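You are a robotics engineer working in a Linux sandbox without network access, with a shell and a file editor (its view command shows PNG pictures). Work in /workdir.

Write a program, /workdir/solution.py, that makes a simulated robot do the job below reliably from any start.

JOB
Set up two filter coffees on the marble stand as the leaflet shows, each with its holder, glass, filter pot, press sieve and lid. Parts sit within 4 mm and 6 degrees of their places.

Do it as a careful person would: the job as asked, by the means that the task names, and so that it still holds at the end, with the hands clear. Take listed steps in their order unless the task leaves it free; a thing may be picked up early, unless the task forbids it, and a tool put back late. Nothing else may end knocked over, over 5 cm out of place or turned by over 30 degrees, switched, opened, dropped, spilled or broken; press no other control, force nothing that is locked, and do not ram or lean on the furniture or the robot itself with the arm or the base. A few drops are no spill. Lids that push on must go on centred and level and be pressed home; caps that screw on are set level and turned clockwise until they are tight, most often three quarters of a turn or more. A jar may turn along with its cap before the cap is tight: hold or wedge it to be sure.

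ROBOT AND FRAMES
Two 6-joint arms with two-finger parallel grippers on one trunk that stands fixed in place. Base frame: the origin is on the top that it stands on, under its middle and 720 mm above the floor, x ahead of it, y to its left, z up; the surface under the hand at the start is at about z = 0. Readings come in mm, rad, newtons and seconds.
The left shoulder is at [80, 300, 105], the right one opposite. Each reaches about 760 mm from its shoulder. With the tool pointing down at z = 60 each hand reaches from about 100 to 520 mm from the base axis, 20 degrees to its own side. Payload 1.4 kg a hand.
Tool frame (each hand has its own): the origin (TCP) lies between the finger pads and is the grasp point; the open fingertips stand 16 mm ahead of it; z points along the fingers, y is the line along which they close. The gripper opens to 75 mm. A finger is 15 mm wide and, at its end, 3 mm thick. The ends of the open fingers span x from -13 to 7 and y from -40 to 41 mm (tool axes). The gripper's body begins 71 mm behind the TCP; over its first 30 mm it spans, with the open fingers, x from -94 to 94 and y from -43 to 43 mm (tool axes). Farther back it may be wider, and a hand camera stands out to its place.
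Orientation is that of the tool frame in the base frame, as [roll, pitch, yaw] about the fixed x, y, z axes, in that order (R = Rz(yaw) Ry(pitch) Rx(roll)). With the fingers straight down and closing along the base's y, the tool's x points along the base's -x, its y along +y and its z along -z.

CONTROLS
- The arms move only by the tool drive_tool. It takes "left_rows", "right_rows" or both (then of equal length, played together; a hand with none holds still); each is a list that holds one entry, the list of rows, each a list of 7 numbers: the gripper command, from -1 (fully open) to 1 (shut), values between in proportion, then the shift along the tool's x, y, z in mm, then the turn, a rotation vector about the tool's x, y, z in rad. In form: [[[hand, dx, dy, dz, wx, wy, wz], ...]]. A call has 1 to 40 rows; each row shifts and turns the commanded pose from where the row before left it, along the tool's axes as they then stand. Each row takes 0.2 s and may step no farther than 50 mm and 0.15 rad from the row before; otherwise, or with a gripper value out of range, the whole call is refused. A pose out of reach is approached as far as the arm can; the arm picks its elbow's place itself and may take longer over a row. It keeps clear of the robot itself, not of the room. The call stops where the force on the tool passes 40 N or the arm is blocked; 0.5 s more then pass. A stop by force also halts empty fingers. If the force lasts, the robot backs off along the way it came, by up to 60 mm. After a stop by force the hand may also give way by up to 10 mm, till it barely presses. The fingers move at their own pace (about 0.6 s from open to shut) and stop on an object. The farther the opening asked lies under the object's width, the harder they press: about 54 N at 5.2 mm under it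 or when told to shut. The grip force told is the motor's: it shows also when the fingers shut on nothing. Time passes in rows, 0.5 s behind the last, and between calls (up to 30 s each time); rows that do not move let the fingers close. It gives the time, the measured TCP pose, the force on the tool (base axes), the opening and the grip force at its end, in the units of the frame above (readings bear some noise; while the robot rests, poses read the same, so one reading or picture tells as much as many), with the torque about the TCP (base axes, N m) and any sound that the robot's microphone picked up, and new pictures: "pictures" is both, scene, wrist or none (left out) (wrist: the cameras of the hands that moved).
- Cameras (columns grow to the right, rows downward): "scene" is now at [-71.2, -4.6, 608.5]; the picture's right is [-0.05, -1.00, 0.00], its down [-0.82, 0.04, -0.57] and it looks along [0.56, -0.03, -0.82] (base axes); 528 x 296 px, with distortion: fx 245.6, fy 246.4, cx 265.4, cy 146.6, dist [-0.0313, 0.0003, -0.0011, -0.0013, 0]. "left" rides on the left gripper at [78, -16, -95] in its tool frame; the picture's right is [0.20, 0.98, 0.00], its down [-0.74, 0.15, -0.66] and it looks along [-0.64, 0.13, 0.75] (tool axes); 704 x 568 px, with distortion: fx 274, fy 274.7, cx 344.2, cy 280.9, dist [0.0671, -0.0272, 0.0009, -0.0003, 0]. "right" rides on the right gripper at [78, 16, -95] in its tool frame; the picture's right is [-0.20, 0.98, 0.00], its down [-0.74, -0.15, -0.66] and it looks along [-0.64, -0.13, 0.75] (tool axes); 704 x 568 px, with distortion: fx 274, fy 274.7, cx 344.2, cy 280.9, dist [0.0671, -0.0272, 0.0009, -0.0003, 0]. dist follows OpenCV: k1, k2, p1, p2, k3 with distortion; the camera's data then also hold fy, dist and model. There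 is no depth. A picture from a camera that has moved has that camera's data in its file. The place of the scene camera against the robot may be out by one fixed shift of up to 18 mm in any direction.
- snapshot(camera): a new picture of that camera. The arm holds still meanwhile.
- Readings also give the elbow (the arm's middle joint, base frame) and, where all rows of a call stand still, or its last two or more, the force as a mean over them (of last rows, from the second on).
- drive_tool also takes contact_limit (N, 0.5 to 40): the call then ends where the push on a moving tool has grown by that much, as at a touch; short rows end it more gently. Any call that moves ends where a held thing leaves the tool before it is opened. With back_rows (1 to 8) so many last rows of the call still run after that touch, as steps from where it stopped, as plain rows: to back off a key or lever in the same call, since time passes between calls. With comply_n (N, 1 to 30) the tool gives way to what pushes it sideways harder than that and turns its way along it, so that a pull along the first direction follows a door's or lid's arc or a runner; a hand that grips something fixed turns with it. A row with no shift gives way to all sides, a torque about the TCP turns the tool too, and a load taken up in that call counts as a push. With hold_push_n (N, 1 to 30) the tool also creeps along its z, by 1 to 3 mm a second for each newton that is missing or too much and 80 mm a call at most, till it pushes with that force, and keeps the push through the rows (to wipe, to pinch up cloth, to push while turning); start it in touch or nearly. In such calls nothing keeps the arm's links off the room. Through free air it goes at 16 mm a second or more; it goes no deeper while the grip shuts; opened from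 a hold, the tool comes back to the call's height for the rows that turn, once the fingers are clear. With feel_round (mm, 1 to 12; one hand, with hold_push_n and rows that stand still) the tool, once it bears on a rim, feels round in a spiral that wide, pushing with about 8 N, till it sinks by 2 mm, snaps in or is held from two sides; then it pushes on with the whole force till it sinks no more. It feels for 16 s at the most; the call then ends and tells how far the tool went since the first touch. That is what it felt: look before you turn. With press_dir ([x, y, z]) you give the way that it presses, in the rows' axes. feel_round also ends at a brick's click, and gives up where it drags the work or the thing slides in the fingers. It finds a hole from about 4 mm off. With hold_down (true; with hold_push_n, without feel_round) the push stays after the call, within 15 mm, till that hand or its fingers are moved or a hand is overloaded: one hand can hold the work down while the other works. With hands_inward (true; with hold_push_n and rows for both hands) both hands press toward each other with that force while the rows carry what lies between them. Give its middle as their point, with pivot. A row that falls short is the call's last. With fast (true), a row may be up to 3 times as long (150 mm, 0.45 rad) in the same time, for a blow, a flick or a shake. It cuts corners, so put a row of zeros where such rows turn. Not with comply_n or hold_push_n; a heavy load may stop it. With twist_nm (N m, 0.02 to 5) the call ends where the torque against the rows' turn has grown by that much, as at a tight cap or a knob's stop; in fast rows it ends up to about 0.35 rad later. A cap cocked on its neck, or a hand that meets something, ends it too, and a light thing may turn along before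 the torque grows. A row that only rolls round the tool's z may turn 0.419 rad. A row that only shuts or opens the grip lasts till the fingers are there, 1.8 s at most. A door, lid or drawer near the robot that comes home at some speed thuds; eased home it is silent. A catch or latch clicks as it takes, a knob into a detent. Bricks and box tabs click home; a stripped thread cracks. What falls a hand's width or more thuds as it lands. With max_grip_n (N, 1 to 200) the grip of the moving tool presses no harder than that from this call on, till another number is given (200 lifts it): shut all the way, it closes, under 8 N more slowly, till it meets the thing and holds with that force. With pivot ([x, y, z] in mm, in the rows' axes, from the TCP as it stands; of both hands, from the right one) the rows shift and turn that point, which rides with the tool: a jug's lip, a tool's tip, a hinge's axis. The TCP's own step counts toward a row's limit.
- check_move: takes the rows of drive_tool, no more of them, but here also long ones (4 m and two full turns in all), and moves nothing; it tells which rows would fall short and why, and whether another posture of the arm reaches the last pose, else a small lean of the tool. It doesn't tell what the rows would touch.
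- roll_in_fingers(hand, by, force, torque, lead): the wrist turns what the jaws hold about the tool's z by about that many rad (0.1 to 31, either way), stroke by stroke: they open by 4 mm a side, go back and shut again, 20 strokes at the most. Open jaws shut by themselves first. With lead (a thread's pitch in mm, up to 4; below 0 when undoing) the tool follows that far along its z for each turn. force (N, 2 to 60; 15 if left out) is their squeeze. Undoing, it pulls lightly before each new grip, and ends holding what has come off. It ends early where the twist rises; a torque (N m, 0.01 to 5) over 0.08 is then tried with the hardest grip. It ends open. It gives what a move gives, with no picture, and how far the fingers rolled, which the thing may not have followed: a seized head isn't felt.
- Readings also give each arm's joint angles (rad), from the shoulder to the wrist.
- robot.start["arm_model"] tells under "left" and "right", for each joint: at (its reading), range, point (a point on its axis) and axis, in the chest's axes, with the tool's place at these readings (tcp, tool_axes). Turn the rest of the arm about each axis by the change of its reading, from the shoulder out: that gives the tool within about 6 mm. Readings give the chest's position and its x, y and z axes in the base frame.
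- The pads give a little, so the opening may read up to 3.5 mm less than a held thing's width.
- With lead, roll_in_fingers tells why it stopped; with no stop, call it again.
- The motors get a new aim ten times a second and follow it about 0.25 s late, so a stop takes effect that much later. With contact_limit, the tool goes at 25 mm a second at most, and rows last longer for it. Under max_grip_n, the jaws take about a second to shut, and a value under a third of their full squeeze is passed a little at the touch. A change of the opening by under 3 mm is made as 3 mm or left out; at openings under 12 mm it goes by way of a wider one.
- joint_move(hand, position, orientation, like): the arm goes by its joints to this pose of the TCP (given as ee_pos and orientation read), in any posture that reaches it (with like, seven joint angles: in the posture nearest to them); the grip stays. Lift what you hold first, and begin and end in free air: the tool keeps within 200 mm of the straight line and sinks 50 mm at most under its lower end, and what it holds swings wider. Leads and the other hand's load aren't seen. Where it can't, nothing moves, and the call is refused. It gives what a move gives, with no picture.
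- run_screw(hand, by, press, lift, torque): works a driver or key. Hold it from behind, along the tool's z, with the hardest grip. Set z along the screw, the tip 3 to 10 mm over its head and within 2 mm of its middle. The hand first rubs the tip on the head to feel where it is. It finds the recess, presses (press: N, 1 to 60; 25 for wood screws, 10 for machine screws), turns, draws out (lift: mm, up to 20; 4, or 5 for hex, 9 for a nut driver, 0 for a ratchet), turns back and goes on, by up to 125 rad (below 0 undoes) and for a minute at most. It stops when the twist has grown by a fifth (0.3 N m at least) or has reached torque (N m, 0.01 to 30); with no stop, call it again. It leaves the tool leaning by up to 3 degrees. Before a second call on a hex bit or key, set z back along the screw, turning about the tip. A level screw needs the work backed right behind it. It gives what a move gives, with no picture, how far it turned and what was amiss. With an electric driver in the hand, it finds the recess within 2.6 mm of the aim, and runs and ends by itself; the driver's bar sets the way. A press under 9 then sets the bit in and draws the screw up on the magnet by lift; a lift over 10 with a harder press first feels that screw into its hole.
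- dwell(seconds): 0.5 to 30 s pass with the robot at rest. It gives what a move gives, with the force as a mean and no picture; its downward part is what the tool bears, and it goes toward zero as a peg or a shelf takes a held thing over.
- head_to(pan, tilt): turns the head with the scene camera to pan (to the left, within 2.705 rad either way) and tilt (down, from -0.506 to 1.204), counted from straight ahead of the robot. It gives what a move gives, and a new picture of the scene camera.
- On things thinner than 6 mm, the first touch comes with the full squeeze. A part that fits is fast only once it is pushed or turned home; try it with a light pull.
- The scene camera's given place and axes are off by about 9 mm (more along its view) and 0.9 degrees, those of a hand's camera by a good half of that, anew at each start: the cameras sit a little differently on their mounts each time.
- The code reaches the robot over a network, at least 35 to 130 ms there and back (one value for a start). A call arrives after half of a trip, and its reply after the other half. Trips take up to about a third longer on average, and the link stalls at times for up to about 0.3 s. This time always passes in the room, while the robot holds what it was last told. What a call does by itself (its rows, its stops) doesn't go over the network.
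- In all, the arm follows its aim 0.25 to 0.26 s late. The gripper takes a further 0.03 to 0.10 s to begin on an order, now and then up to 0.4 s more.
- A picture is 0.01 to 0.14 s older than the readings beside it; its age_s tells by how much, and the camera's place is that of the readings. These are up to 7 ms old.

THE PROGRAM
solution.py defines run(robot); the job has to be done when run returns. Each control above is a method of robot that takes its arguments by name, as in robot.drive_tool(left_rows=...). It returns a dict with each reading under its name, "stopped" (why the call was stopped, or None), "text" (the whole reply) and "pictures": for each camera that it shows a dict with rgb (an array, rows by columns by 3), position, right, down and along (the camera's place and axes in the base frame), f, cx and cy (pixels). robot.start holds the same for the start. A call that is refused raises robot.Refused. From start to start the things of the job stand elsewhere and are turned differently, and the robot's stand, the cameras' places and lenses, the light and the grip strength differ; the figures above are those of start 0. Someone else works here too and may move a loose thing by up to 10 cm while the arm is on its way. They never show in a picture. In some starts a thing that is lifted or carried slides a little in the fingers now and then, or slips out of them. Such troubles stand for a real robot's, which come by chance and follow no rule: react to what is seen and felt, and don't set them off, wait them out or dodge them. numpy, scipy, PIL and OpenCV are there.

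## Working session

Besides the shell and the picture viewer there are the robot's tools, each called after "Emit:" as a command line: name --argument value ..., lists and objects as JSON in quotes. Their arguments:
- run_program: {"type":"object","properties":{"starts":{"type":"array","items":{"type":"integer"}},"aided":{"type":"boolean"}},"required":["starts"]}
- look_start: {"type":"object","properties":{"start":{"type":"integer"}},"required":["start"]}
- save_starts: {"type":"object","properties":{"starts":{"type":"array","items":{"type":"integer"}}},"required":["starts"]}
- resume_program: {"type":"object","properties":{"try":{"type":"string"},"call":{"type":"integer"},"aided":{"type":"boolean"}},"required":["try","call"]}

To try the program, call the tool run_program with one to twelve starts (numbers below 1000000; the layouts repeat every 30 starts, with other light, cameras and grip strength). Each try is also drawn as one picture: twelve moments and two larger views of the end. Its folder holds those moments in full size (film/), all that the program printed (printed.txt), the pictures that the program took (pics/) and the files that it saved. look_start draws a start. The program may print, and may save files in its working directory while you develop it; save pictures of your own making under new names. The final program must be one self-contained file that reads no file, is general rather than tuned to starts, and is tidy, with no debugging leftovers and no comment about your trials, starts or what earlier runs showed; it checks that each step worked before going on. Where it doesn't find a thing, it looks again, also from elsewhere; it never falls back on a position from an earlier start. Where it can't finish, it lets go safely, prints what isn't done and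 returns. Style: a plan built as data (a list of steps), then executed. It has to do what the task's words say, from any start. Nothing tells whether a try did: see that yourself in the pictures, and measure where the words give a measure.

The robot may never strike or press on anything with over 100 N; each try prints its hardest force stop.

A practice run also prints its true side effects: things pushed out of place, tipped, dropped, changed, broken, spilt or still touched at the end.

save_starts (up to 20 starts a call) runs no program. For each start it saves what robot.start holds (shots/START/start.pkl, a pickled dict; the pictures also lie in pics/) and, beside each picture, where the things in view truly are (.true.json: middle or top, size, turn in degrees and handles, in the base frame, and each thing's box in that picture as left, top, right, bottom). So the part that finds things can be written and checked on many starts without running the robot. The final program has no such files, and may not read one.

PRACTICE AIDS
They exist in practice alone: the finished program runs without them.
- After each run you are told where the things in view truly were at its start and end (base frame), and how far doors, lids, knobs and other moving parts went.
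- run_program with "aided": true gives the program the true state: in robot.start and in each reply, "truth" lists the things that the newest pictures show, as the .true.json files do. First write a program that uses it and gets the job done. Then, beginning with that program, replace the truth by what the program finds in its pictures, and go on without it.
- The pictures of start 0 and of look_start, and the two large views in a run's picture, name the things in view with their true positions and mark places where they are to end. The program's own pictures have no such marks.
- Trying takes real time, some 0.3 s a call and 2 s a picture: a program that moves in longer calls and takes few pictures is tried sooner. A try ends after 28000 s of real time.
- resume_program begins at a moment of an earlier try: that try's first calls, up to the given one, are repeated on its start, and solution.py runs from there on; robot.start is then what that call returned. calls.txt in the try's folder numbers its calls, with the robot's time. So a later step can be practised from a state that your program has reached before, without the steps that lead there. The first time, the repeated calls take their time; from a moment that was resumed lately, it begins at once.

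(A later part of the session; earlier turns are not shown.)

```bash
cd /workdir && cat src/c_cam.py src/d_shapes.py src/e_fit.py
```

```text
# ---------------------------------------------------------------- cameras and their calibration

GRIPPER_OUTLINE = np.array([[265, 195], [300, 230], [290, 390], [385, 390], [395, 220], [445, 215],
                            [640, 440], [560, 568], [140, 568], [55, 360]])


def camera_pose(picture):
    axes = np.column_stack([picture["right"], picture["down"], picture["along"]])
    return frame(Rotation.from_matrix(axes).as_matrix(), picture["position"])


class View:
    """One picture with its lens and the place it was taken from."""

    def __init__(self, picture, arm, motors, opening=75.0):
        self.rgb = np.ascontiguousarray(picture["rgb"])
        self.focal = np.array([picture["f"], picture["fy"]])
        self.centre = np.array([picture["cx"], picture["cy"]])
        self.dist = np.array(picture["dist"], float)
        self.arm, self.motors = arm, motors
        self.play = np.zeros(6)
        self.gripper = [ConvexHull(body).equations - (0, 0, 0, 1.2) for body in gripper_bodies(opening)]
        self.update()

    @cached_property
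    def tones(self):
        """Log brightness, warmth (red over blue) and greenness."""
        red, green, blue = cv2.split(np.log(self.rgb.astype(np.float32) + 15))
        return cv2.merge([0.3 * red + 0.5 * green + 0.2 * blue, red - blue, green - (red + blue) / 2])

    @cached_property
    def tensor(self):
        """The products xx, xy, yy of the colour gradient."""
        tones = cv2.GaussianBlur(self.tones, (0, 0), 0.6)
        dx, dy = (cv2.Scharr(tones, cv2.CV_32F, i, 1 - i) / 32 for i in (1, 0))
        return cv2.merge([(dx * dx).sum(2), (dx * dy).sum(2), (dy * dy).sum(2)])

    def update(self):
        self.tool = self.arm.chain(self.arm.true_joints(self.motors) + self.play)[0]
        self.pose = self.tool @ self.arm.mount

    def project(self, points):
        """Pixels of points (..., 3); those behind the lens or far outside land at -1e4."""
        local = (points - self.pose[:3, 3]) @ self.pose[:3, :3]
        depth = np.maximum(local[..., 2], 1e-6)
        x, y = local[..., 0] / depth, local[..., 1] / depth
        r2 = x * x + y * y
        k1, k2, p1, p2, k3 = self.dist
        gain = 1 + r2 * (k1 + r2 * (k2 + r2 * k3))
        bent = np.stack([x * gain + 2 * p1 * x * y + p2 * (r2 + 2 * x * x),
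                         y * gain + 2 * p2 * x * y + p1 * (r2 + 2 * y * y)], -1)
        return np.where((r2 < 3.2)[..., None], bent * self.focal + self.centre, -1e4)

    def rays(self, pixels):
        """Unit rays of pixels (n, 2) in the camera's axes."""
        lens = np.array([[self.focal[0], 0, self.centre[0]], [0, self.focal[1], self.centre[1]], [0, 0, 1]])
        flat = cv2.undistortPointsIter(np.asarray(pixels, float).reshape(-1, 1, 2), lens, self.dist,
                                       None, None, (3, 30, 1e-9)).reshape(-1, 2)
        return unit(np.column_stack([flat, np.ones(len(flat))]))

    def features(self):
        """Rays and descriptors of the room's distinct spots."""
        outline = GRIPPER_OUTLINE - (344, 281)
        outline = outline * (self.arm.side, 1) * self.focal / 274 + self.centre
        mask = np.full(self.rgb.shape[:2], 255, np.uint8)
        cv2.fillPoly(mask, [outline.astype(np.int32)], 0)
        sift = cv2.SIFT_create(1500, contrastThreshold=0.015, enable_precise_upscale=True)
        spots, codes = sift.detectAndCompute(cv2.cvtColor(self.rgb, cv2.COLOR_RGB2GRAY), mask)
        if len(spots) < 2:
            return np.zeros((2, 3)), np.zeros((2, 128), np.float32)
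        return self.rays([s.pt for s in spots]), np.sqrt(codes / codes.sum(1, keepdims=True))


def match_views(views):
    """Pairs of views with the rays of the spots that both show."""
    features = [view.features() for view in views]
    pairs = []
    for a, b in itertools.combinations(range(len(views)), 2):
        (rays_a, codes_a), (rays_b, codes_b) = features[a], features[b]
        alike = codes_a @ codes_b.T
        rows, best = np.arange(len(alike)), alike.argmax(1)
        first = alike[rows, best]
        mutual = first >= alike.max(0)[best]
        alike[rows, best] = 0
        good = mutual & (1 - first < 0.6 * (1 - alike.max(1)))
        if good.sum() >= 12:
            pairs.append((a, b, rays_a[good], rays_b[best[good]]))
    return pairs


def calibrate(arms, views, pairs):
    """Finds joint offsets and camera mounts that make all matched rays meet.

    Returns the share of matches that agree with the result."""
    spread = np.concatenate([np.r_[np.array([1, 1, 1, 2, 2, 4]) * DEG, [5] * 3, [0.4 * DEG] * 3]] * 2
                            + [np.full(6 * len(views), 0.12 * DEG)])
    state = np.zeros(len(spread))
    for step in range(41):
        for k, arm in enumerate(arms):
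            arm.offsets = state[12 * k:12 * k + 6].copy()
            arm.mount = frame(turn(state[12 * k + 9:12 * k + 12]) @ arm.given_mount[:3, :3],
                              arm.given_mount[:3, 3] + state[12 * k + 6:12 * k + 9])
        slopes = np.zeros((len(views), 6, len(state)))
        for i, view in enumerate(views):
            own = slice(24 + 6 * i, 30 + 6 * i)
            view.play = state[own].copy()
            view.update()
            _, points, axes = view.arm.chain(view.arm.true_joints(view.motors))
            k = 12 * arms.index(view.arm)
            slopes[i, :, k:k + 6] = np.vstack([np.cross(axes, view.pose[:3, 3] - points).T, axes.T])
            slopes[i, :3, k + 6:k + 9] = slopes[i, 3:, k + 9:k + 12] = view.tool[:3, :3]
            slopes[i, :, own] = slopes[i, :, k:k + 6] * (step > 15)
        tolerance = max(0.4, 15 * 0.85 ** step) / 274
        normal, pull = np.zeros((6 * len(views),) * 2), np.zeros(6 * len(views))
        agree = []
        for a, b, rays_a, rays_b in pairs:
            u, v = rays_a @ views[a].pose[:3, :3].T, rays_b @ views[b].pose[:3, :3].T
            line = views[b].pose[:3, 3] - views[a].pose[:3, 3]
            t, plane = unit(line), np.cross(u, v)
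            scale = 1 / np.sqrt(2.02 - (u @ t) ** 2 - (v @ t) ** 2)
            miss = plane @ t * scale
            sideways = (plane - np.outer(plane @ t, t)) / np.linalg.norm(line)
            slope = scale[:, None] * np.hstack([-sideways, np.cross(u, np.cross(v, t)),
                                                sideways, np.cross(v, np.cross(t, u))])
            weight = 0.5 / tolerance ** 2 / (1 + (miss / tolerance) ** 2) ** 2
            index = np.r_[6 * a:6 * a + 6, 6 * b:6 * b + 6]
            normal[np.ix_(index, index)] += slope.T @ (slope * weight[:, None])
            pull[index] += slope.T @ (weight * miss)
            agree.append(np.abs(miss) < 1 / 274)
        flat = slopes.reshape(-1, len(state))
        state -= np.linalg.solve(flat.T @ normal @ flat + np.diag(spread ** -2),
                                 flat.T @ pull + state / spread ** 2)
    return np.concatenate(agree).mean()


# ---------------------------------------------------------------- shapes (mm, origin under the middle)

def spaced(a, b, pitch):
    """Points along a segment, with its direction at each."""
    a, b = np.asarray(a, float), np.asarray(b, float)
    count = max(2, int(round(np.linalg.norm(b - a) / pitch)))
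    share = (np.arange(count)[:, None] + 0.5) / count
    return a + share * (b - a), np.tile(unit(b - a), (count, 1))


def circle(radius, height, pitch):
    """Points round a level circle, with its direction at each."""
    angle = np.linspace(0, 2 * np.pi, max(10, int(2 * np.pi * radius / pitch)), endpoint=False)
    out = np.column_stack([np.cos(angle), np.sin(angle), 0 * angle])
    return radius * out + height * UP, np.cross(UP, out)


def stack_edges(pieces):
    """Joins (points, directions, weight) pieces; the last array numbers the pieces."""
    sizes = [len(piece[0]) for piece in pieces]
    return (np.vstack([piece[0] for piece in pieces]), np.vstack([piece[1] for piece in pieces]),
            np.repeat([piece[2] for piece in pieces], sizes), np.repeat(np.arange(len(pieces)), sizes))


def behind_hull(faces, eye, points):
    """Which points a convex body, given by its face planes, hides from the eye."""
    start = points @ faces[:, :3].T + faces[:, 3]
    rate = (eye - points) @ faces[:, :3].T
    cut = -start / np.where(np.abs(rate) < 1e-9, 1e-9, rate)
    return np.where(rate < 0, cut, 0).max(1).clip(0) < np.where(rate >= 0, cut, 1).min(1).clip(max=1)


@dataclass(frozen=True)
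class Round:
    """A turned part. All outlines are (radius, height) pairs."""
    name: str
    solid: tuple            # its section, from the axis below to the axis above
    rings: tuple            # (radius, height, weight) of the circles that show as edges
    walls: tuple            # (lower end, upper end, weight) of the walls whose outline shows
    wire: tuple = ()        # the handle's middle line, in the x-z plane
    clear: bool = False

    @property
    def radius(self):
        return max(r for r, _ in self.solid)

    @property
    def height(self):
        return max(z for _, z in self.solid)

    def edges(self, eye, pitch):
        pieces = [(*circle(r, z, pitch), weight) for r, z, weight in self.rings]
        away, bearing = np.hypot(eye[0], eye[1]), np.arctan2(eye[1], eye[0])
        for (r0, z0), (r1, z1), weight in self.walls:
            graze = (r0 + (r1 - r0) / (z1 - z0) * (eye[2] - z0)) / max(away, 1e-6)
            for sign in (-1, 1):
                out = spin(2, bearing + sign * np.arccos(np.clip(graze, -1, 1)))[:, 0]
                pieces.append((*spaced(r0 * out + z0 * UP, r1 * out + z1 * UP, pitch), weight * (abs(graze) < 0.95)))
        for (x0, z0), (x1, z1) in zip(self.wire, self.wire[1:]):
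            points, along = spaced((x0, 0, z0), (x1, 0, z1), pitch)
            side = WIRE_RADIUS * unit(np.cross(along, eye - points))
            pieces += [(points + side, along, 1.0), (points - side, along, 1.0)]
        return stack_edges(pieces)

    def hides(self, eye, points):
        if self.clear:
            return np.zeros(len(points), bool)
        section = np.array(self.solid, float)
        r0, z0 = section[:-1].T
        rise = np.diff(section[:, 1])
        rise = np.where(np.abs(rise) < 0.02, 0.02, rise)
        flare = np.diff(section[:, 0]) / rise
        way = unit(eye - points)
        here = r0 + flare * (points[:, 2:] - z0)
        growth = flare * way[:, 2:]
        a = dot(way[:, :2], way[:, :2])[:, None] - growth ** 2
        b = dot(way[:, :2], points[:, :2])[:, None] - here * growth
        c = dot(points[:, :2], points[:, :2])[:, None] - here ** 2
        root = np.sqrt(np.maximum(b * b - a * c, 0))
        hidden = np.zeros(len(points), bool)
        for sign in (-1, 1):
            reach = (sign * root - b) / np.where(np.abs(a) < 1e-9, 1e-9, a)
            share = (points[:, 2:] + reach * way[:, 2:] - z0) / rise
            hidden |= ((root > 0) & (reach > 0) & (share > 0) & (share < 1)).any(1)
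        return hidden


@dataclass(frozen=True)
class Slab:
    """A flat box, perhaps with round sockets in its top."""
    name: str
    size: tuple
    sockets: tuple = ()

    def corners(self, height):
        return np.array([[-1, -1, 0], [1, -1, 0], [1, 1, 0], [-1, 1, 0]]) * self.size / 2 + height * UP

    def edges(self, eye, pitch):
        pieces = []
        for height in (0, self.size[2]):
            corners = self.corners(height)
            pieces += [(*spaced(a, b, 1.5 * pitch), 1.0) for a, b in zip(corners, np.roll(corners, -1, 0))]
        for x in self.sockets:
            for height in (self.size[2], SOCKET_FLOOR):
                points, along = circle(SOCKET_RADIUS, height, pitch)
                exit_point = points + (eye - points) * ((self.size[2] - height) / (eye[2] - height))
                seen = np.hypot(exit_point[:, 0] + x * (self.size[2] - height) / (height - eye[2]),
                                exit_point[:, 1]) < SOCKET_RADIUS + 0.01
                pieces.append((points[seen] + (x, 0, 0), along[seen], 1.0))
        return stack_edges(pieces)

    def hides(self, eye, points):
        half = np.array(self.size) / 2
        faces = np.column_stack([np.vstack([np.eye(3), -np.eye(3)]), -np.r_[half[:2], 2 * half[2], half[:2], 0]])
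        hidden = behind_hull(faces, eye, points)
        top = points + (eye - points) * ((self.size[2] - points[:, 2:]) / (eye[2] - points[:, 2:]))
        for x in self.sockets:
            hidden &= np.hypot(top[:, 0] - x, top[:, 1]) > SOCKET_RADIUS
        return hidden


WIRE_RADIUS = 1.9
SOCKET_RADIUS, SOCKET_FLOOR, SOCKET_PITCH = 31.0, 10.0, 110.0
STAND = Slab("stand", (220, 110, 17), (-SOCKET_PITCH / 2, SOCKET_PITCH / 2))
BOARD = Slab("board", (280, 240, 10))
HOLDER = Round("holder",
               solid=((0, 0), (29, 0), (29, 38), (26.8, 38), (26.8, 4), (0, 4)),
               rings=((29.4, 37.5, 1), (26.6, 38, 1), (29.2, 1, 0.7), (26.6, 4.2, 0.3)),
               walls=(((29.3, 2), (29.3, 36), 0.7),),
               wire=((30, 15), (47, 26), (47.5, 44), (43, 46.3), (36, 43), (30, 35)))
GLASS = Round("glass",
              solid=((0, 0), (23.5, 0), (29, 80), (26.5, 80), (21.5, 8), (0, 8)),
              rings=((29, 79.5, 1), (29, 77, 1), (23.5, 0.5, 0.5), (21.5, 8, 0.5)),
              walls=(((23.5, 2), (28.8, 76), 1),), clear=True)
POT = Round("pot",
            solid=((0, 0), (24, 0), (24, 8), (32.2, 8), (32.2, 10), (28.4, 10), (28.4, 58), (26, 58), (26, 24), (0, 24)),
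            rings=((29, 57.5, 1), (25.8, 58, 1), (32.5, 9, 1), (28.7, 10.3, 0.5), (24.3, 0.5, 0.5)),
            walls=(((28.7, 12), (28.7, 55), 0.7),))
SIEVE = Round("sieve",
              solid=((0, 0), (24.2, 0), (24.2, 3.8), (2.4, 3.8), (2.4, 20), (6.2, 20), (6.2, 33.8), (0, 33.8)),
              rings=((24.5, 4, 1), (24.5, 0.3, 0.6), (6.4, 33.5, 1), (6.5, 20.5, 1)),
              walls=(((6.5, 21), (6.5, 33), 1), ((2.7, 5), (2.7, 20), 0.7)))
LID = Round("lid",
            solid=((0, 7), (21.5, 7), (21.5, 0), (24, 0), (24, 7.5), (29.7, 7.5), (29.7, 9), (7.2, 16), (7.2, 31.7), (0, 31.7)),
            rings=((30, 9, 1), (7.5, 31, 1), (7.5, 17, 1), (24.3, 0.5, 0.5)),
            walls=(((7.5, 18), (7.5, 30), 1),))
PARTS = (HOLDER, GLASS, POT, SIEVE, LID)

FINGER = np.array([[-5, 0, 15], [6, 0, 15], [-5, 3, 15], [6, 3, 15], [-57, 0, -57], [12.5, 0, -57],
                   [-25, 8, -15], [9, 8, -15]])
FINGER_ROOT = np.array([[-25, 0, -15], [9, 0, -15], [-25, 8, -15], [9, 8, -15], [-57, 0, -57], [13, 0, -57],
                        [-57, 22, -57], [13, 22, -57], [-95, 0, -85], [13, 0, -70], [-95, 22, -85], [13, 22, -70]])
PALM = np.array(list(itertools.product((-94, 10), (-50, 50), (-200, -69))))


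def gripper_bodies(opening):
    """Corner points of the convex pieces of the gripper, in the tool frame."""
    return [(body + (0, opening / 2, 0)) * (1, side, 1) for side in (-1, 1) for body in (FINGER, FINGER_ROOT)] + [PALM]


# ---------------------------------------------------------------- fitting shapes to pictures

@dataclass(eq=False)
class Thing:
    shape: object
    pose: np.ndarray
    score: float = 0.0

    @property
    def middle(self):
        return self.pose[:3, 3] + self.pose[:3, 2] * self.shape.height / 2

    @property
    def tilt(self):
        return np.arccos(np.clip(self.pose[2, 2], -1, 1))


def sample(image, pixels):
    """Bilinear values of an image at pixels of shape (n, m, 2)."""
    pixels = pixels.astype(np.float32)
    return cv2.remap(image, pixels[..., 0], pixels[..., 1], cv2.INTER_LINEAR)


def behind_gripper(view, points):
    eye = view.arm.mount[:3, 3]
    local = carry(inverse(view.tool), points)
    return np.any([behind_hull(faces, eye, local) for faces in view.gripper], 0)


def in_picture(view, pixels, margin=4):
    return np.all((pixels > margin) & (pixels < np.array(view.rgb.shape[1::-1]) - margin), -1)


def visible_edges(view, shape, pose, pitch, others=()):
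    """The edge points of a shape that a view can show: points, directions, weights, piece numbers."""
    eye = view.pose[:3, 3]
    local_eye = carry(inverse(pose), eye[None])[0]
    points, along, weight, piece = shape.edges(local_eye, pitch)
    keep = (weight > 0) & ~shape.hides(local_eye, points + 0.8 * unit(local_eye - points))
    world = carry(pose, points)
    keep &= in_picture(view, view.project(world)) & ~behind_gripper(view, world)
    for other in others:
        back = inverse(other.pose)
        keep &= ~other.shape.hides(carry(back, eye[None])[0], carry(back, world + 0.8 * unit(eye - world)))
    return points[keep], along[keep], weight[keep], piece[keep]


def edge_strength(view, pixels, normals):
    """0 to 1: how clearly the picture changes across a normal, and not along the edge."""
    xx, xy, yy = np.moveaxis(sample(view.tensor, pixels), -1, 0)
    nx, ny = normals[..., 0], normals[..., 1]
    across = np.maximum(xx * nx * nx + 2 * xy * nx * ny + yy * ny * ny, 0)
    contrast = np.maximum(np.sqrt(across) - 1.5 * np.sqrt(np.maximum(xx + yy - across, 0)), 0)
    return contrast


def edge_normals(view, world, along):
    pixels = view.project(world)
    step = unit(view.project(world + 0.1 * along) - pixels)
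    return pixels, np.stack([-step[..., 1], step[..., 0]], -1)


def saturate(contrast):
    return contrast ** 2 / (contrast ** 2 + 0.04 ** 2)


def edge_terms(view, pose, edges, window):
    """Normal equations for a shift and a turn of the shape about its origin, with its score.

    The last two values are the summed evidence and the summed weight of the edge points."""
    points, along, weight, _ = edges
    world = carry(pose, points)
    pixels, normals = edge_normals(view, world, along @ pose[:3, :3].T)
    offsets = np.linspace(-2.5, 2.5, 21) * window
    contrast = edge_strength(view, pixels[:, None] + offsets[:, None] * normals[:, None], normals[:, None])
    pull = (contrast / (contrast.max(1, keepdims=True) + 0.03)) ** 2 * np.exp(-0.5 * (offsets / window) ** 2)
    miss = pull @ offsets / (pull.sum(1) + 1e-9)
    trust = weight * pull.max(1) / (0.3 + window) ** 2
    gain = np.column_stack([dot(view.project(world + 0.1 * axis) - pixels, normals) * 10 for axis in np.eye(3)])
    slope = np.hstack([gain, np.cross(world - pose[:3, 3], gain)])
    evidence = saturate(contrast[:, np.abs(offsets) <= 0.8].max(1))
    return slope.T @ (slope * trust[:, None]), slope.T @ (trust * miss), weight @ evidence, weight.sum()


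def nudged(pose, step):
    return frame(turn(step[3:]) @ pose[:3, :3], pose[:3, 3] + step[:3])


def refine(thing, views, windows=(3, 2, 1.3, 1), stiffness=None, others=(), pitch=2.5):
    """The thing moved until its edges lie on the pictures' edges.

    stiffness (6 values) ties shifts and turns in the base axes to the pose it came with."""
    pose = thing.pose
    tie = np.diag([1e-3] * 3 + [3.0] * 3 if stiffness is None else stiffness)
    evidence = total = 0
    for window in windows:
        seen = [(view, visible_edges(view, thing.shape, pose, pitch, others)) for view in views]
        seen = [(view, edges) for view, edges in seen if len(edges[0]) > 8]
        if not seen:
            return Thing(thing.shape, pose)
        for _ in range(4):
            normal, pull, evidence, total = (sum(t) for t in zip(*(edge_terms(v, pose, e, window) for v, e in seen)))
            strain = np.r_[pose[:3, 3] - thing.pose[:3, 3], turn_vector(pose[:3, :3] @ thing.pose[:3, :3].T)]
            pose = nudged(pose, 1.4 * np.linalg.solve(normal + tie, pull - tie @ strain))
    return Thing(thing.shape, pose, evidence / (total + 5))
```

```bash
cd /workdir && for f in lib vw rig0 fitk abs e1 e2; do echo "#### $f"; cat dev/$f.py; done; cat mont.py
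```

```text
#### lib
import glob,pickle,time,sys
import numpy as np
np.set_printoptions(precision=2,suppress=True,linewidth=200)
for _f in sorted(glob.glob('/workdir/src/[a-y]_*.py')): exec(compile(open(_f).read(),_f,'exec'))
def load(name): return pickle.load(open(f'/workdir/runs/{name}/log.pkl','rb'))
def views_of(L,arms):
    return [View(p,arms[HANDS.index(c)],arms[HANDS.index(c)].read_joints(d),d[c+'_grip_width']) for d in L for c,p in d['pictures'].items() if c!='scene']
#### vw
exec(open('/workdir/dev/lib.py').read());exec(open('/workdir/dev/rig0.py').read())
from PIL import Image
def virtual(v,target,size=600,span=260,up=UP):
    c=v.pose[:3,3];z=unit(target-c);x=unit(np.cross(z,up));y=np.cross(z,x)
    g=(np.arange(size)-size/2)*span/size
    P=target+g[None,:,None]*x+g[:,None,None]*y
    uv=v.project(P).astype(np.float32)
    im=cv2.remap(v.rgb,uv[...,0],uv[...,1],cv2.INTER_CUBIC)
    def pr(X):
        d=X-c;s=np.linalg.norm(target-c)/(d@z);return np.stack([d@x*s,d@y*s],-1)*size/span+size/2
    return im,pr
def sheet(ims,cols,name='v/a.png'):
    ims=list(ims)+[np.zeros_like(ims[0])]*(-len(ims)%cols)
    Image.fromarray(np.vstack([np.hstack(ims[i:i+cols]) for i in range(0,len(ims),cols)])).save('/workdir/'+name)
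def rig(L,cal):
    class Rb: start=L[0]
    return Rig0(Rb,cal)
def toolpose(a,d): return a.chain(a.true_joints(a.read_joints(d)))[0]
NAMES={'glass holder':HOLDER,'coffee glass':GLASS,'filter pot':POT,'press sieve':SIEVE,'filter lid':LID,'marble stand':STAND}
def true_thing(o):
    sh=NAMES.get(o['name'],BOARD if 'board' in o['name'] else None)
    if sh is None: return None
    c=np.array(o['centre']);R=spin(2,(o['yaw']+90*(sh is BOARD))*DEG)
    if isinstance(sh,Slab): return Thing(sh,frame(R,[c[0],c[1],0]))
    return Thing(sh,frame(R,c-R@[10*(sh is HOLDER),0,o['size'][2]/2]))
def overlay(v,th,others=(),size=400,span=110,extra=(),up=UP):
    mid=carry(th.pose,np.array([[0,0,getattr(th.shape,'height',10)/2]]))[0]
    im,pr=virtual(v,mid,size,span,up)
    for t in (th,*extra):
        P=visible_edges(v,t.shape,t.pose,2.5,[o for o in others if o is not t])[0]
        for u in pr(carry(t.pose,P)): cv2.circle(im,tuple(np.round(u*4).astype(int)),4,(255,0,60) if t is th else (0,255,0),-1,cv2.LINE_AA,2)
    return im
#### rig0
import pickle,time
np.set_printoptions(precision=2,suppress=True,linewidth=200)
class Rig0:
    def __init__(s,robot,cal=None):
        s.robot=robot;s.r=robot.start;s.log=[dict(s.r)]
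        s.arm={h:Arm(h,s.r) for h in HANDS}
        if cal is not None:
            for k,h in enumerate(HANDS):
                a=s.arm[h];x=np.array(cal[12*k:12*k+12]);a.offsets=x[:6]*DEG
                a.mount=frame(turn(x[9:12]*DEG)@a.given_mount[:3,:3],a.given_mount[:3,3]+x[6:9])
        s.aim={h:s.arm[h].read_pose(s.r) for h in HANDS};s.g={h:-1. for h in HANDS}
    def call(s,name,tag=None,**kw):
        r=getattr(s.robot,name)(**kw);d=dict(r);d['call']=(name,kw);d['tag']=tag;d['aim']=dict(s.aim);s.log.append(d)
        if 'left_ee_pos' in r: s.r=r
        return r
    def q(s,h): return s.arm[h].true_joints(s.arm[h].read_joints(s.r))
    def pose(s,h): return s.arm[h].chain(s.q(h))[0]
    def drive(s,h,Q,pic=False,tag=None,still=0,**kw):
        a=s.arm[h];rows=[]
        g=gap(s.aim[h],a.read_pose(s.r))
        if g[0]>8 or g[1]>0.04: print('resync',h,g);s.aim[h]=a.read_pose(s.r)
        if len(Q):
            o='left' if h=='right' else 'right'
            A=s.balls(h,np.array(Q));B=s.balls(o,s.q(o))
            d=(np.linalg.norm(A[:,:,None,:3]-B[None,None,:,:3],axis=-1)-A[:,:,None,3]-B[:,3]).min()
            if d<4: print('too close',h,tag,d);return None
        for T in (a.chain(a.motor_joints(np.array(Q)))[0] if len(Q) else []):
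            for U in straight(s.aim[h],T,45,0.14):
                d=inverse(s.aim[h])@U;s.aim[h]=U
                rows.append([float(s.g[h]),*map(float,d[:3,3]),*map(float,turn_vector(d[:3,:3]))])
        rows+=[[float(s.g[h]),0,0,0,0,0,0]]*still
        for i in range(0,len(rows),40):
            r=s.call('drive_tool',tag,**{h+'_rows':[rows[i:i+40]]},pictures='wrist' if pic and i+40>=len(rows) else 'none',**kw)
            if r['stopped'] or any('out of reach' in k for k in r):
                print([(k,v) for k,v in r.items() if 'out of reach' in k])
                print('STOP',h,r['stopped'],r[h+'_ft_force']);s.aim[h]=a.read_pose(r);break
        return r
    def balls(s,h,Q):
        T,P,_=s.arm[h].chain(Q);sd=s.arm[h].side
        B=np.array([[0,y*42,5,10] for y in(-1,1)]+[[-8,y*45,-20,17] for y in(-1,1)]+[[x,y*48,z,22] for y in(-1,1) for x,z in((-10,-45),(-45,-58),(-78,-72))]+[[x,y,-88,26] for x in(-70,-40,-12) for y in(-24,24)]+[[-44,0,z,34] for z in(-115,-145,-175,-200)]+[[92,-19*sd,-111,26],[55,-13*sd,-118,14],[20,-8*sd,-124,14]],float)
        X=[np.concatenate([carry(T,B[:,:3]),np.broadcast_to(B[:,3:],T.shape[:-2]+(len(B),1))],-1)]
        for i,j,rad in((1,2,45),(2,3,48),(3,4,45)):
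            for f in np.linspace(0,1,5): X.append(np.concatenate([P[...,i,:]*(1-f)+P[...,j,:]*f,np.full(T.shape[:-2]+(1,),rad)],-1)[...,None,:])
        return np.concatenate(X,-2)
    def goq(s,h,q1,**kw):
        q0=s.q(h);n=2+int(np.abs(q1-q0).max()/0.1)
        return s.drive(h,np.linspace(q0,q1,n)[1:],**kw)
    def goj(s,h,T,**kw):
        q,sp=s.arm[h].solve(T)
        if sp<0.01: print('unreachable',h,T[:3,3],q,sp);return None
        return s.goq(h,q,**kw)
    def go(s,h,T,step=30,**kw):
        Q,sp=s.arm[h].solve(straight(s.pose(h),T,step))
        if sp.min()<0.0: print('unreachable line',h,T[:3,3],Q[sp.argmin()],sp.min());return None
        return s.drive(h,Q,**kw)
    def grip(s,h,width,**kw):
        s.g[h]=1-2*width/75;return s.drive(h,[],still=1,**kw)
    def lag(s,h): return s.arm[h].read_pose(s.r)[:3,3]-s.aim[h][:3,3]
    def snap(s,h,tag=None): return s.drive(h,[],still=1,pic=True,tag=tag)
    def save(s): pickle.dump(s.log,open('log.pkl','wb'))
CAL2=[-0.06,0.54,0.01,-0.44,0.52,-2.23,0.27,3.14,11.09,0.,-0.44,-0.01,0.91,0.57,-0.18,-0.9,1.89,2.13,1.47,-4.81,-0.22,-0.17,-0.18,0.1]
CAL7=[0.65,-0.28,-0.76,-0.59,-1.35,5.65,1.19,-0.5,-7.73,0.22,-0.05,-0.07,-0.53,-0.09,-0.97,1.44,1.62,-0.11,0.24,3.01,0.38,0.17,-0.4,-0.04]
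#### fitk
import sys,pickle,numpy as np
sys.path.insert(0,'/workdir/dev')
from base import *
from scipy.optimize import least_squares
name=sys.argv[1]
L=pickle.load(open(f'/workdir/runs/{name}/log.pkl','rb'))
V=[v for v in pickle.load(open(f'/workdir/runs/{name}/sfm.pkl','rb'))['V'] if v['n']>90 and v['i']>0]
kin={h:Kin(L[0]['arm_model'][h]) for h in ('left','right')}
mount={}
for h in kin:
    v=[v for v in V if v['h']==h]
    t=np.array([x['tool'][1].T@(x['c0']-x['tool'][0]) for x in v]);R=Rot.from_matrix([x['tool'][1].T@x['R0'] for x in v])
    mount[h]=(t.mean(0),R.mean().as_matrix());print(h,t.mean(0),t.std(0))
def grav(h,q):
    p,R,P,A=kin[h].fk(q,True)
    coms=[(0.5*(P[1]+P[2]),1.3,1),(0.5*(P[2]+P[3]),0.9,2),(0.5*(P[3]+P[4]),0.45,3),(P[5],0.4,4),(p+R@[0,0,-100],0.6,5),(p+R@mount[h][0],0.1,5)]
    return np.array([sum(A[j]@np.cross(c-P[j],[0,0,-9.81*m])/1000 for c,m,k in coms if k>=j) for j in range(6)])
for v in V:
    v['tau']=grav(v['h'],v['q']);v['dq']=v['q']-joints(L[v['i']-1],v['h'])
def feats(v,mode):
    F=[np.ones(6)]
    if 'c' in mode: F.append(v['tau'])
    if 'b' in mode: F.append(np.tanh(v['tau']/0.02))
    if 'd' in mode: F.append(np.sign(v['dq']))
    if 's' in mode: F+= [np.sin(v['q']),np.cos(v['q'])]
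    if 'l' in mode: F+= [v['q']-[0,0,1.5,0.8,1.57,0]]
    return np.array(F)
def fit(mode,show=False):
    nf=len(feats(V[0],mode));n=6+6*nf
    def res(x,raw=False):
        G=rv(x[:3]);out=[]
        for v in V:
            y=x[7:7+n] if v['h']=='left' else x[7+n:]
            dq=(y[6:].reshape(nf,6)*feats(v,mode)).sum(0)
            p,R,P,A=kin[v['h']].fk(v['q']+dq,True);t,M=mount[v['h']]
            c=p+R@(t+y[:3]);Rc=R@rv(y[3:6])@M
            c1=(1+x[6])*G@(v['c']-[300,0,200])+[300,0,200]+x[3:6];R1=G@v['R']
            e=np.r_[c1-c,np.degrees(logR(R1@Rc.T))*5]
            if raw:
                J=np.r_[np.cross(A,c-P).T*np.pi/180,5*A.T];out.append(np.r_[e[:3],e[3:]/5,np.linalg.solve(J,e)])
            else: out.append(e)
        if raw: return np.array(out)
        pr=np.r_[[1/5]*3,[1/0.01]*3,[1/0.05]*6*nf]*0.5
        return np.r_[np.ravel(out),x[7:7+n]*pr,x[7+n:]*pr]
    s=least_squares(res,np.zeros(7+2*n),x_scale='jac',loss='soft_l1')
    r=res(s.x,True)
    print(mode,'rms',np.sqrt((r**2).mean(0)),'gauge',np.degrees(s.x[:3]),s.x[3:6],s.x[6]*100)
    if show:
        for y in (s.x[7:7+n],s.x[7+n:]): print(y[:3],np.degrees(y[3:6]));print(np.degrees(y[6:]).reshape(nf,6))
    return r
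for m in ['','c','b','d','cb','cbd','cbdl','cbds']:
    r=fit(m,m in('','cbd','cbds'))
    if m=='': pickle.dump((V,r),open(f'/workdir/runs/{name}/res.pkl','wb'))
#### abs
exec(open('/workdir/dev/vw.py').read())
name=sys.argv[1];L=load(name);D=rig(L,CAL2 if name.endswith('2') else CAL7);arms=[D.arm[h] for h in HANDS]
V=views_of(L,arms)[2:]
import os
f=f'runs/{name}/pairs.pkl'
if not os.path.exists(f): pickle.dump(match_views(V),open(f,'wb'))
P=pickle.load(open(f,'rb'))
calibrate(arms,V,P)
truth=[true_thing(o) for o in L[0]['truth'] if true_thing(o) and o['tilt']==0 and 'glass' != o['name'][-5:]]
things=[]
for t in truth:
    W=[v for v in V if np.linalg.norm(v.pose[:3,3]-t.pose[:3,3])<380 and in_picture(v,v.project(t.pose[None,:3,3]))[0]]
    c=[refine(Thing(t.shape,shifted(t.pose,[0,0,dz])),W[:14],(4,2.5,1.5,1),pitch=4) for dz in (4,-2,-8)]
    b=max(c,key=lambda t:t.score);print(t.shape.name,len(W),round(b.score,2),t.pose[:2,3],b.pose[:3,3]-t.pose[:3,3],b.pose[:3,2]/DEG);things.append((b,t,W))
N=len(V);n=6*N+6*len(things)
for it in range(14):
    H=np.zeros((n,n));g=np.zeros(n);tol=0.5/274
    for a,b,ra,rb in P:
        u,v=ra@V[a].pose[:3,:3].T,rb@V[b].pose[:3,:3].T;line=V[b].pose[:3,3]-V[a].pose[:3,3];t,plane=unit(line),np.cross(u,v)
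        scale=1/np.sqrt(2.02-(u@t)**2-(v@t)**2);miss=plane@t*scale;sw=(plane-np.outer(plane@t,t))/np.linalg.norm(line)
        J=scale[:,None]*np.hstack([-sw,np.cross(u,np.cross(v,t)),sw,np.cross(v,np.cross(t,u))]);w=0.5/tol**2/(1+(miss/tol)**2)**2
        i=np.r_[6*a:6*a+6,6*b:6*b+6];H[np.ix_(i,i)]+=J.T@(J*w[:,None]);g[i]-=J.T@(w*miss)
    for k,(th,t,W) in enumerate(things):
        o=np.r_[6*N+6*k:6*N+6*k+6]
        for v in W:
            e=visible_edges(v,th.shape,th.pose,3,[x[0] for x in things if x[0] is not th and isinstance(x[0].shape,Round)] if isinstance(th.shape,Slab) else ())
            if len(e[0])<20: continue
            h,p,ev,tot=edge_terms(v,th.pose,e,1.5 if it<8 else 1);a=V.index(v)
            A=np.eye(6);A[:3,3:]=-np.cross(np.eye(3),th.pose[:3,3]-v.pose[:3,3]);M=np.hstack([-A,np.eye(6)]);i=np.r_[6*a:6*a+6,o]
            H[np.ix_(i,i)]+=M.T@h@M;g[i]+=M.T@p
        tie=np.diag([10,10,30,3e4,3e4,300.])*min(1,0.002*3**it);H[np.ix_(o,o)]+=tie;g[o]-=tie@np.r_[th.pose[:3,3]-t.pose[:3,3],turn_vector(th.pose[:3,:3]@t.pose[:3,:3].T)]
    H+=np.diag(np.tile([1e-3]*3+[10]*3,n//6));x=np.linalg.solve(H,g).reshape(-1,6)
    for v,s in zip(V,x): v.pose=nudged(v.pose,s);v.tool=v.pose@inverse(v.arm.mount)
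    for (th,_,_),s in zip(things,x[N:]): th.pose=nudged(th.pose,s)
for th,t,W in things: print(th.shape.name,th.pose[:3,3]-t.pose[:3,3],th.pose[:3,2]/DEG)
sd=np.sqrt(np.diag(np.linalg.inv(H))).reshape(-1,6)
idx=[i for i,d in enumerate(L) for c in d['pictures'] if c!='scene'][2:]
pickle.dump([dict(h=v.arm.hand,q=v.motors,dq=v.motors-v.arm.read_joints(L[i-1]),pose=v.pose,sd=s,i=i) for v,s,i in zip(V,sd,idx)],open(f'runs/{name}/abs.pkl','wb'))
#### e1
def run(robot):
    D=Dev(robot); rng=np.random.default_rng(1)
    h='left'
    D.go(h,[380,250,170],tool(-10,30))
    for name,row,n in [('zero',[-1,0,0,0,0,0,0],3),('y+.5',[-1,0,.5,0,0,0,0],12),('y-.5',[-1,0,-.5,0,0,0,0],14),('z+1',[-1,0,0,1,0,0,0],8),('x+1',[-1,1,0,0,0,0,0],8),('x-1',[-1,-1,0,0,0,0,0],8)]:
        p0,R0=pose(D.r,h)
        print(name)
        for i in range(n):
            r=D.rows(h,[row]);p,R=pose(r,h)
            print('  ',R0.T@(p-p0),np.degrees(logR(R0.T@R)),r[h+'_ft_force'],r['time_s'])
    for h,sg in (('left',1),('right',-1)):
        n=0
        while n<36:
            p=np.array([rng.uniform(200,470),sg*rng.uniform(-30,430),rng.uniform(135,250)])
            az=np.degrees(np.arctan2(p[1]-300*sg,p[0]-60))
            tilt=rng.uniform(0,50)
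            R=tool(az+rng.uniform(-35,35),tilt,0)
            R=R@rv([0,0,np.radians(rng.uniform(-70,70))])
            if np.hypot(p[0]-60,p[1]-300*sg)<220: continue
            if (p+R@[100,0,-95])[2]<140: continue
            if not D.ok(h,p,R): continue
            r=D.go(h,p,R,'wrist');n+=1
            print(h,n,p,pose(r,h)[0]-p,r['stopped'],r[h+'_ft_force'])
        R=tool(sg*60,20);p=np.array([220,sg*560,200.])
        D.go(h,[350,sg*330,200],tool(sg*5,25));D.go(h,p,R)
    D.call('head_to',pan=0,tilt=1.0)
    D.save()
#### e2
def run(robot):
    D=Rig0(robot,CAL2)
    try: body(D)
    finally: D.save()
def body(D):
    S={'left':1,'right':-1};O={'left':'right','right':'left'}
    def home(h): D.goj(h,frame(tool_axes(0,25*DEG),[330,S[h]*300,190]))
    def ready(h): D.goj(h,frame(tool_axes(-S[h]*40*DEG,50*DEG),[330,S[h]*230,190]))
    def observe(h,P,head,lean,tag,off=(25,0,75)):
        R=tool_axes(-S[h]*head*DEG,lean*DEG);return D.go(h,frame(R,np.array(P)-R@off),pic=True,tag=tag,still=1)
    home('left');home('right')
    for name,h,xy,z,yaw,w in [('holder','left',(215-10*np.cos(52*DEG),366-10*np.sin(52*DEG)),52,52,0),('pot','left',(289,152),60,-20,0),('sieve','left',(442,304),46,0,0),('lid','left',(182,257),44,-10,0),('glass','right',(417,-292),80,0,0)]:
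        lean=25*DEG if name in('sieve','glass') else 0
        T=frame(tool_axes(yaw*DEG,lean),[*xy,z])
        D.goj(h,shifted(T,[0,0,75]),pic=True,tag=name+' above',still=1)
        D.go(h,shifted(T,[0,0,35]),pic=True,tag=name+' near',still=1)
        D.go(h,T,step=8,pic=True,tag=name+' at',still=1);print(name,'lag',D.lag(h))
        r=D.grip(h,0,pic=True,tag=name+' shut',max_grip_n=20);print(r[h+'_grip_width'],r[h+'_gripper_force'],r['stopped'])
        r=D.go(h,shifted(T,[0,0,85]),step=15,pic=True,tag=name+' lifted',still=1);print(r[h+'_grip_width'],r[h+'_gripper_force'],D.lag(h),r[h+'_ft_force'])
        o=O[h];home(h)
        for head,l,z2,ol in [(60,25,190,45),(60,50,220,60),(60,80,240,50)]:
            U=frame(tool_axes(-S[h]*head*DEG,l*DEG),[340,S[h]*30,z2]);D.goj(h,U)
            P=(U@[0,0,25,1])[:3]
            ready(o);observe(o,P,75,ol,name+' shown');observe(o,P+[0,0,-35],50,ol+10,name+' shown');ready(o)
        home(o);home(h)
        D.goj(h,shifted(T,[0,0,85]));D.go(h,shifted(T,[0,0,10]),step=15);D.go(h,T,step=4,pic=True,tag=name+' back')
        D.grip(h,75);D.go(h,shifted(T,[0,0,85]),step=15);home(h)
    for x in (270,380):
      for head,lean,roll in [(-50,10,0),(-50,35,0),(-90,20,0)]:
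        R=tool_axes(head*DEG,lean*DEG);D.goj('left',frame(R,np.array([x,0,17])-R@[15,0,85]),pic=True,tag='stand',still=1)
    home('left')
import sys
from PIL import Image
def mont(files, out, cols=2, scale=1.0):
    ims=[Image.open(f).convert('RGB') for f in files]
    ims=[im.resize((int(im.width*scale),int(im.height*scale)),Image.LANCZOS) for im in ims]
    w=max(i.width for i in ims);h=max(i.height for i in ims)
    rows=(len(ims)+cols-1)//cols
    M=Image.new('RGB',(w*cols,h*rows))
    for k,im in enumerate(ims): M.paste(im,((k%cols)*w,(k//cols)*h))
    M.save(out)
if __name__=='__main__':
    mont(sys.argv[4:],sys.argv[1],int(sys.argv[2]),float(sys.argv[3]))
```

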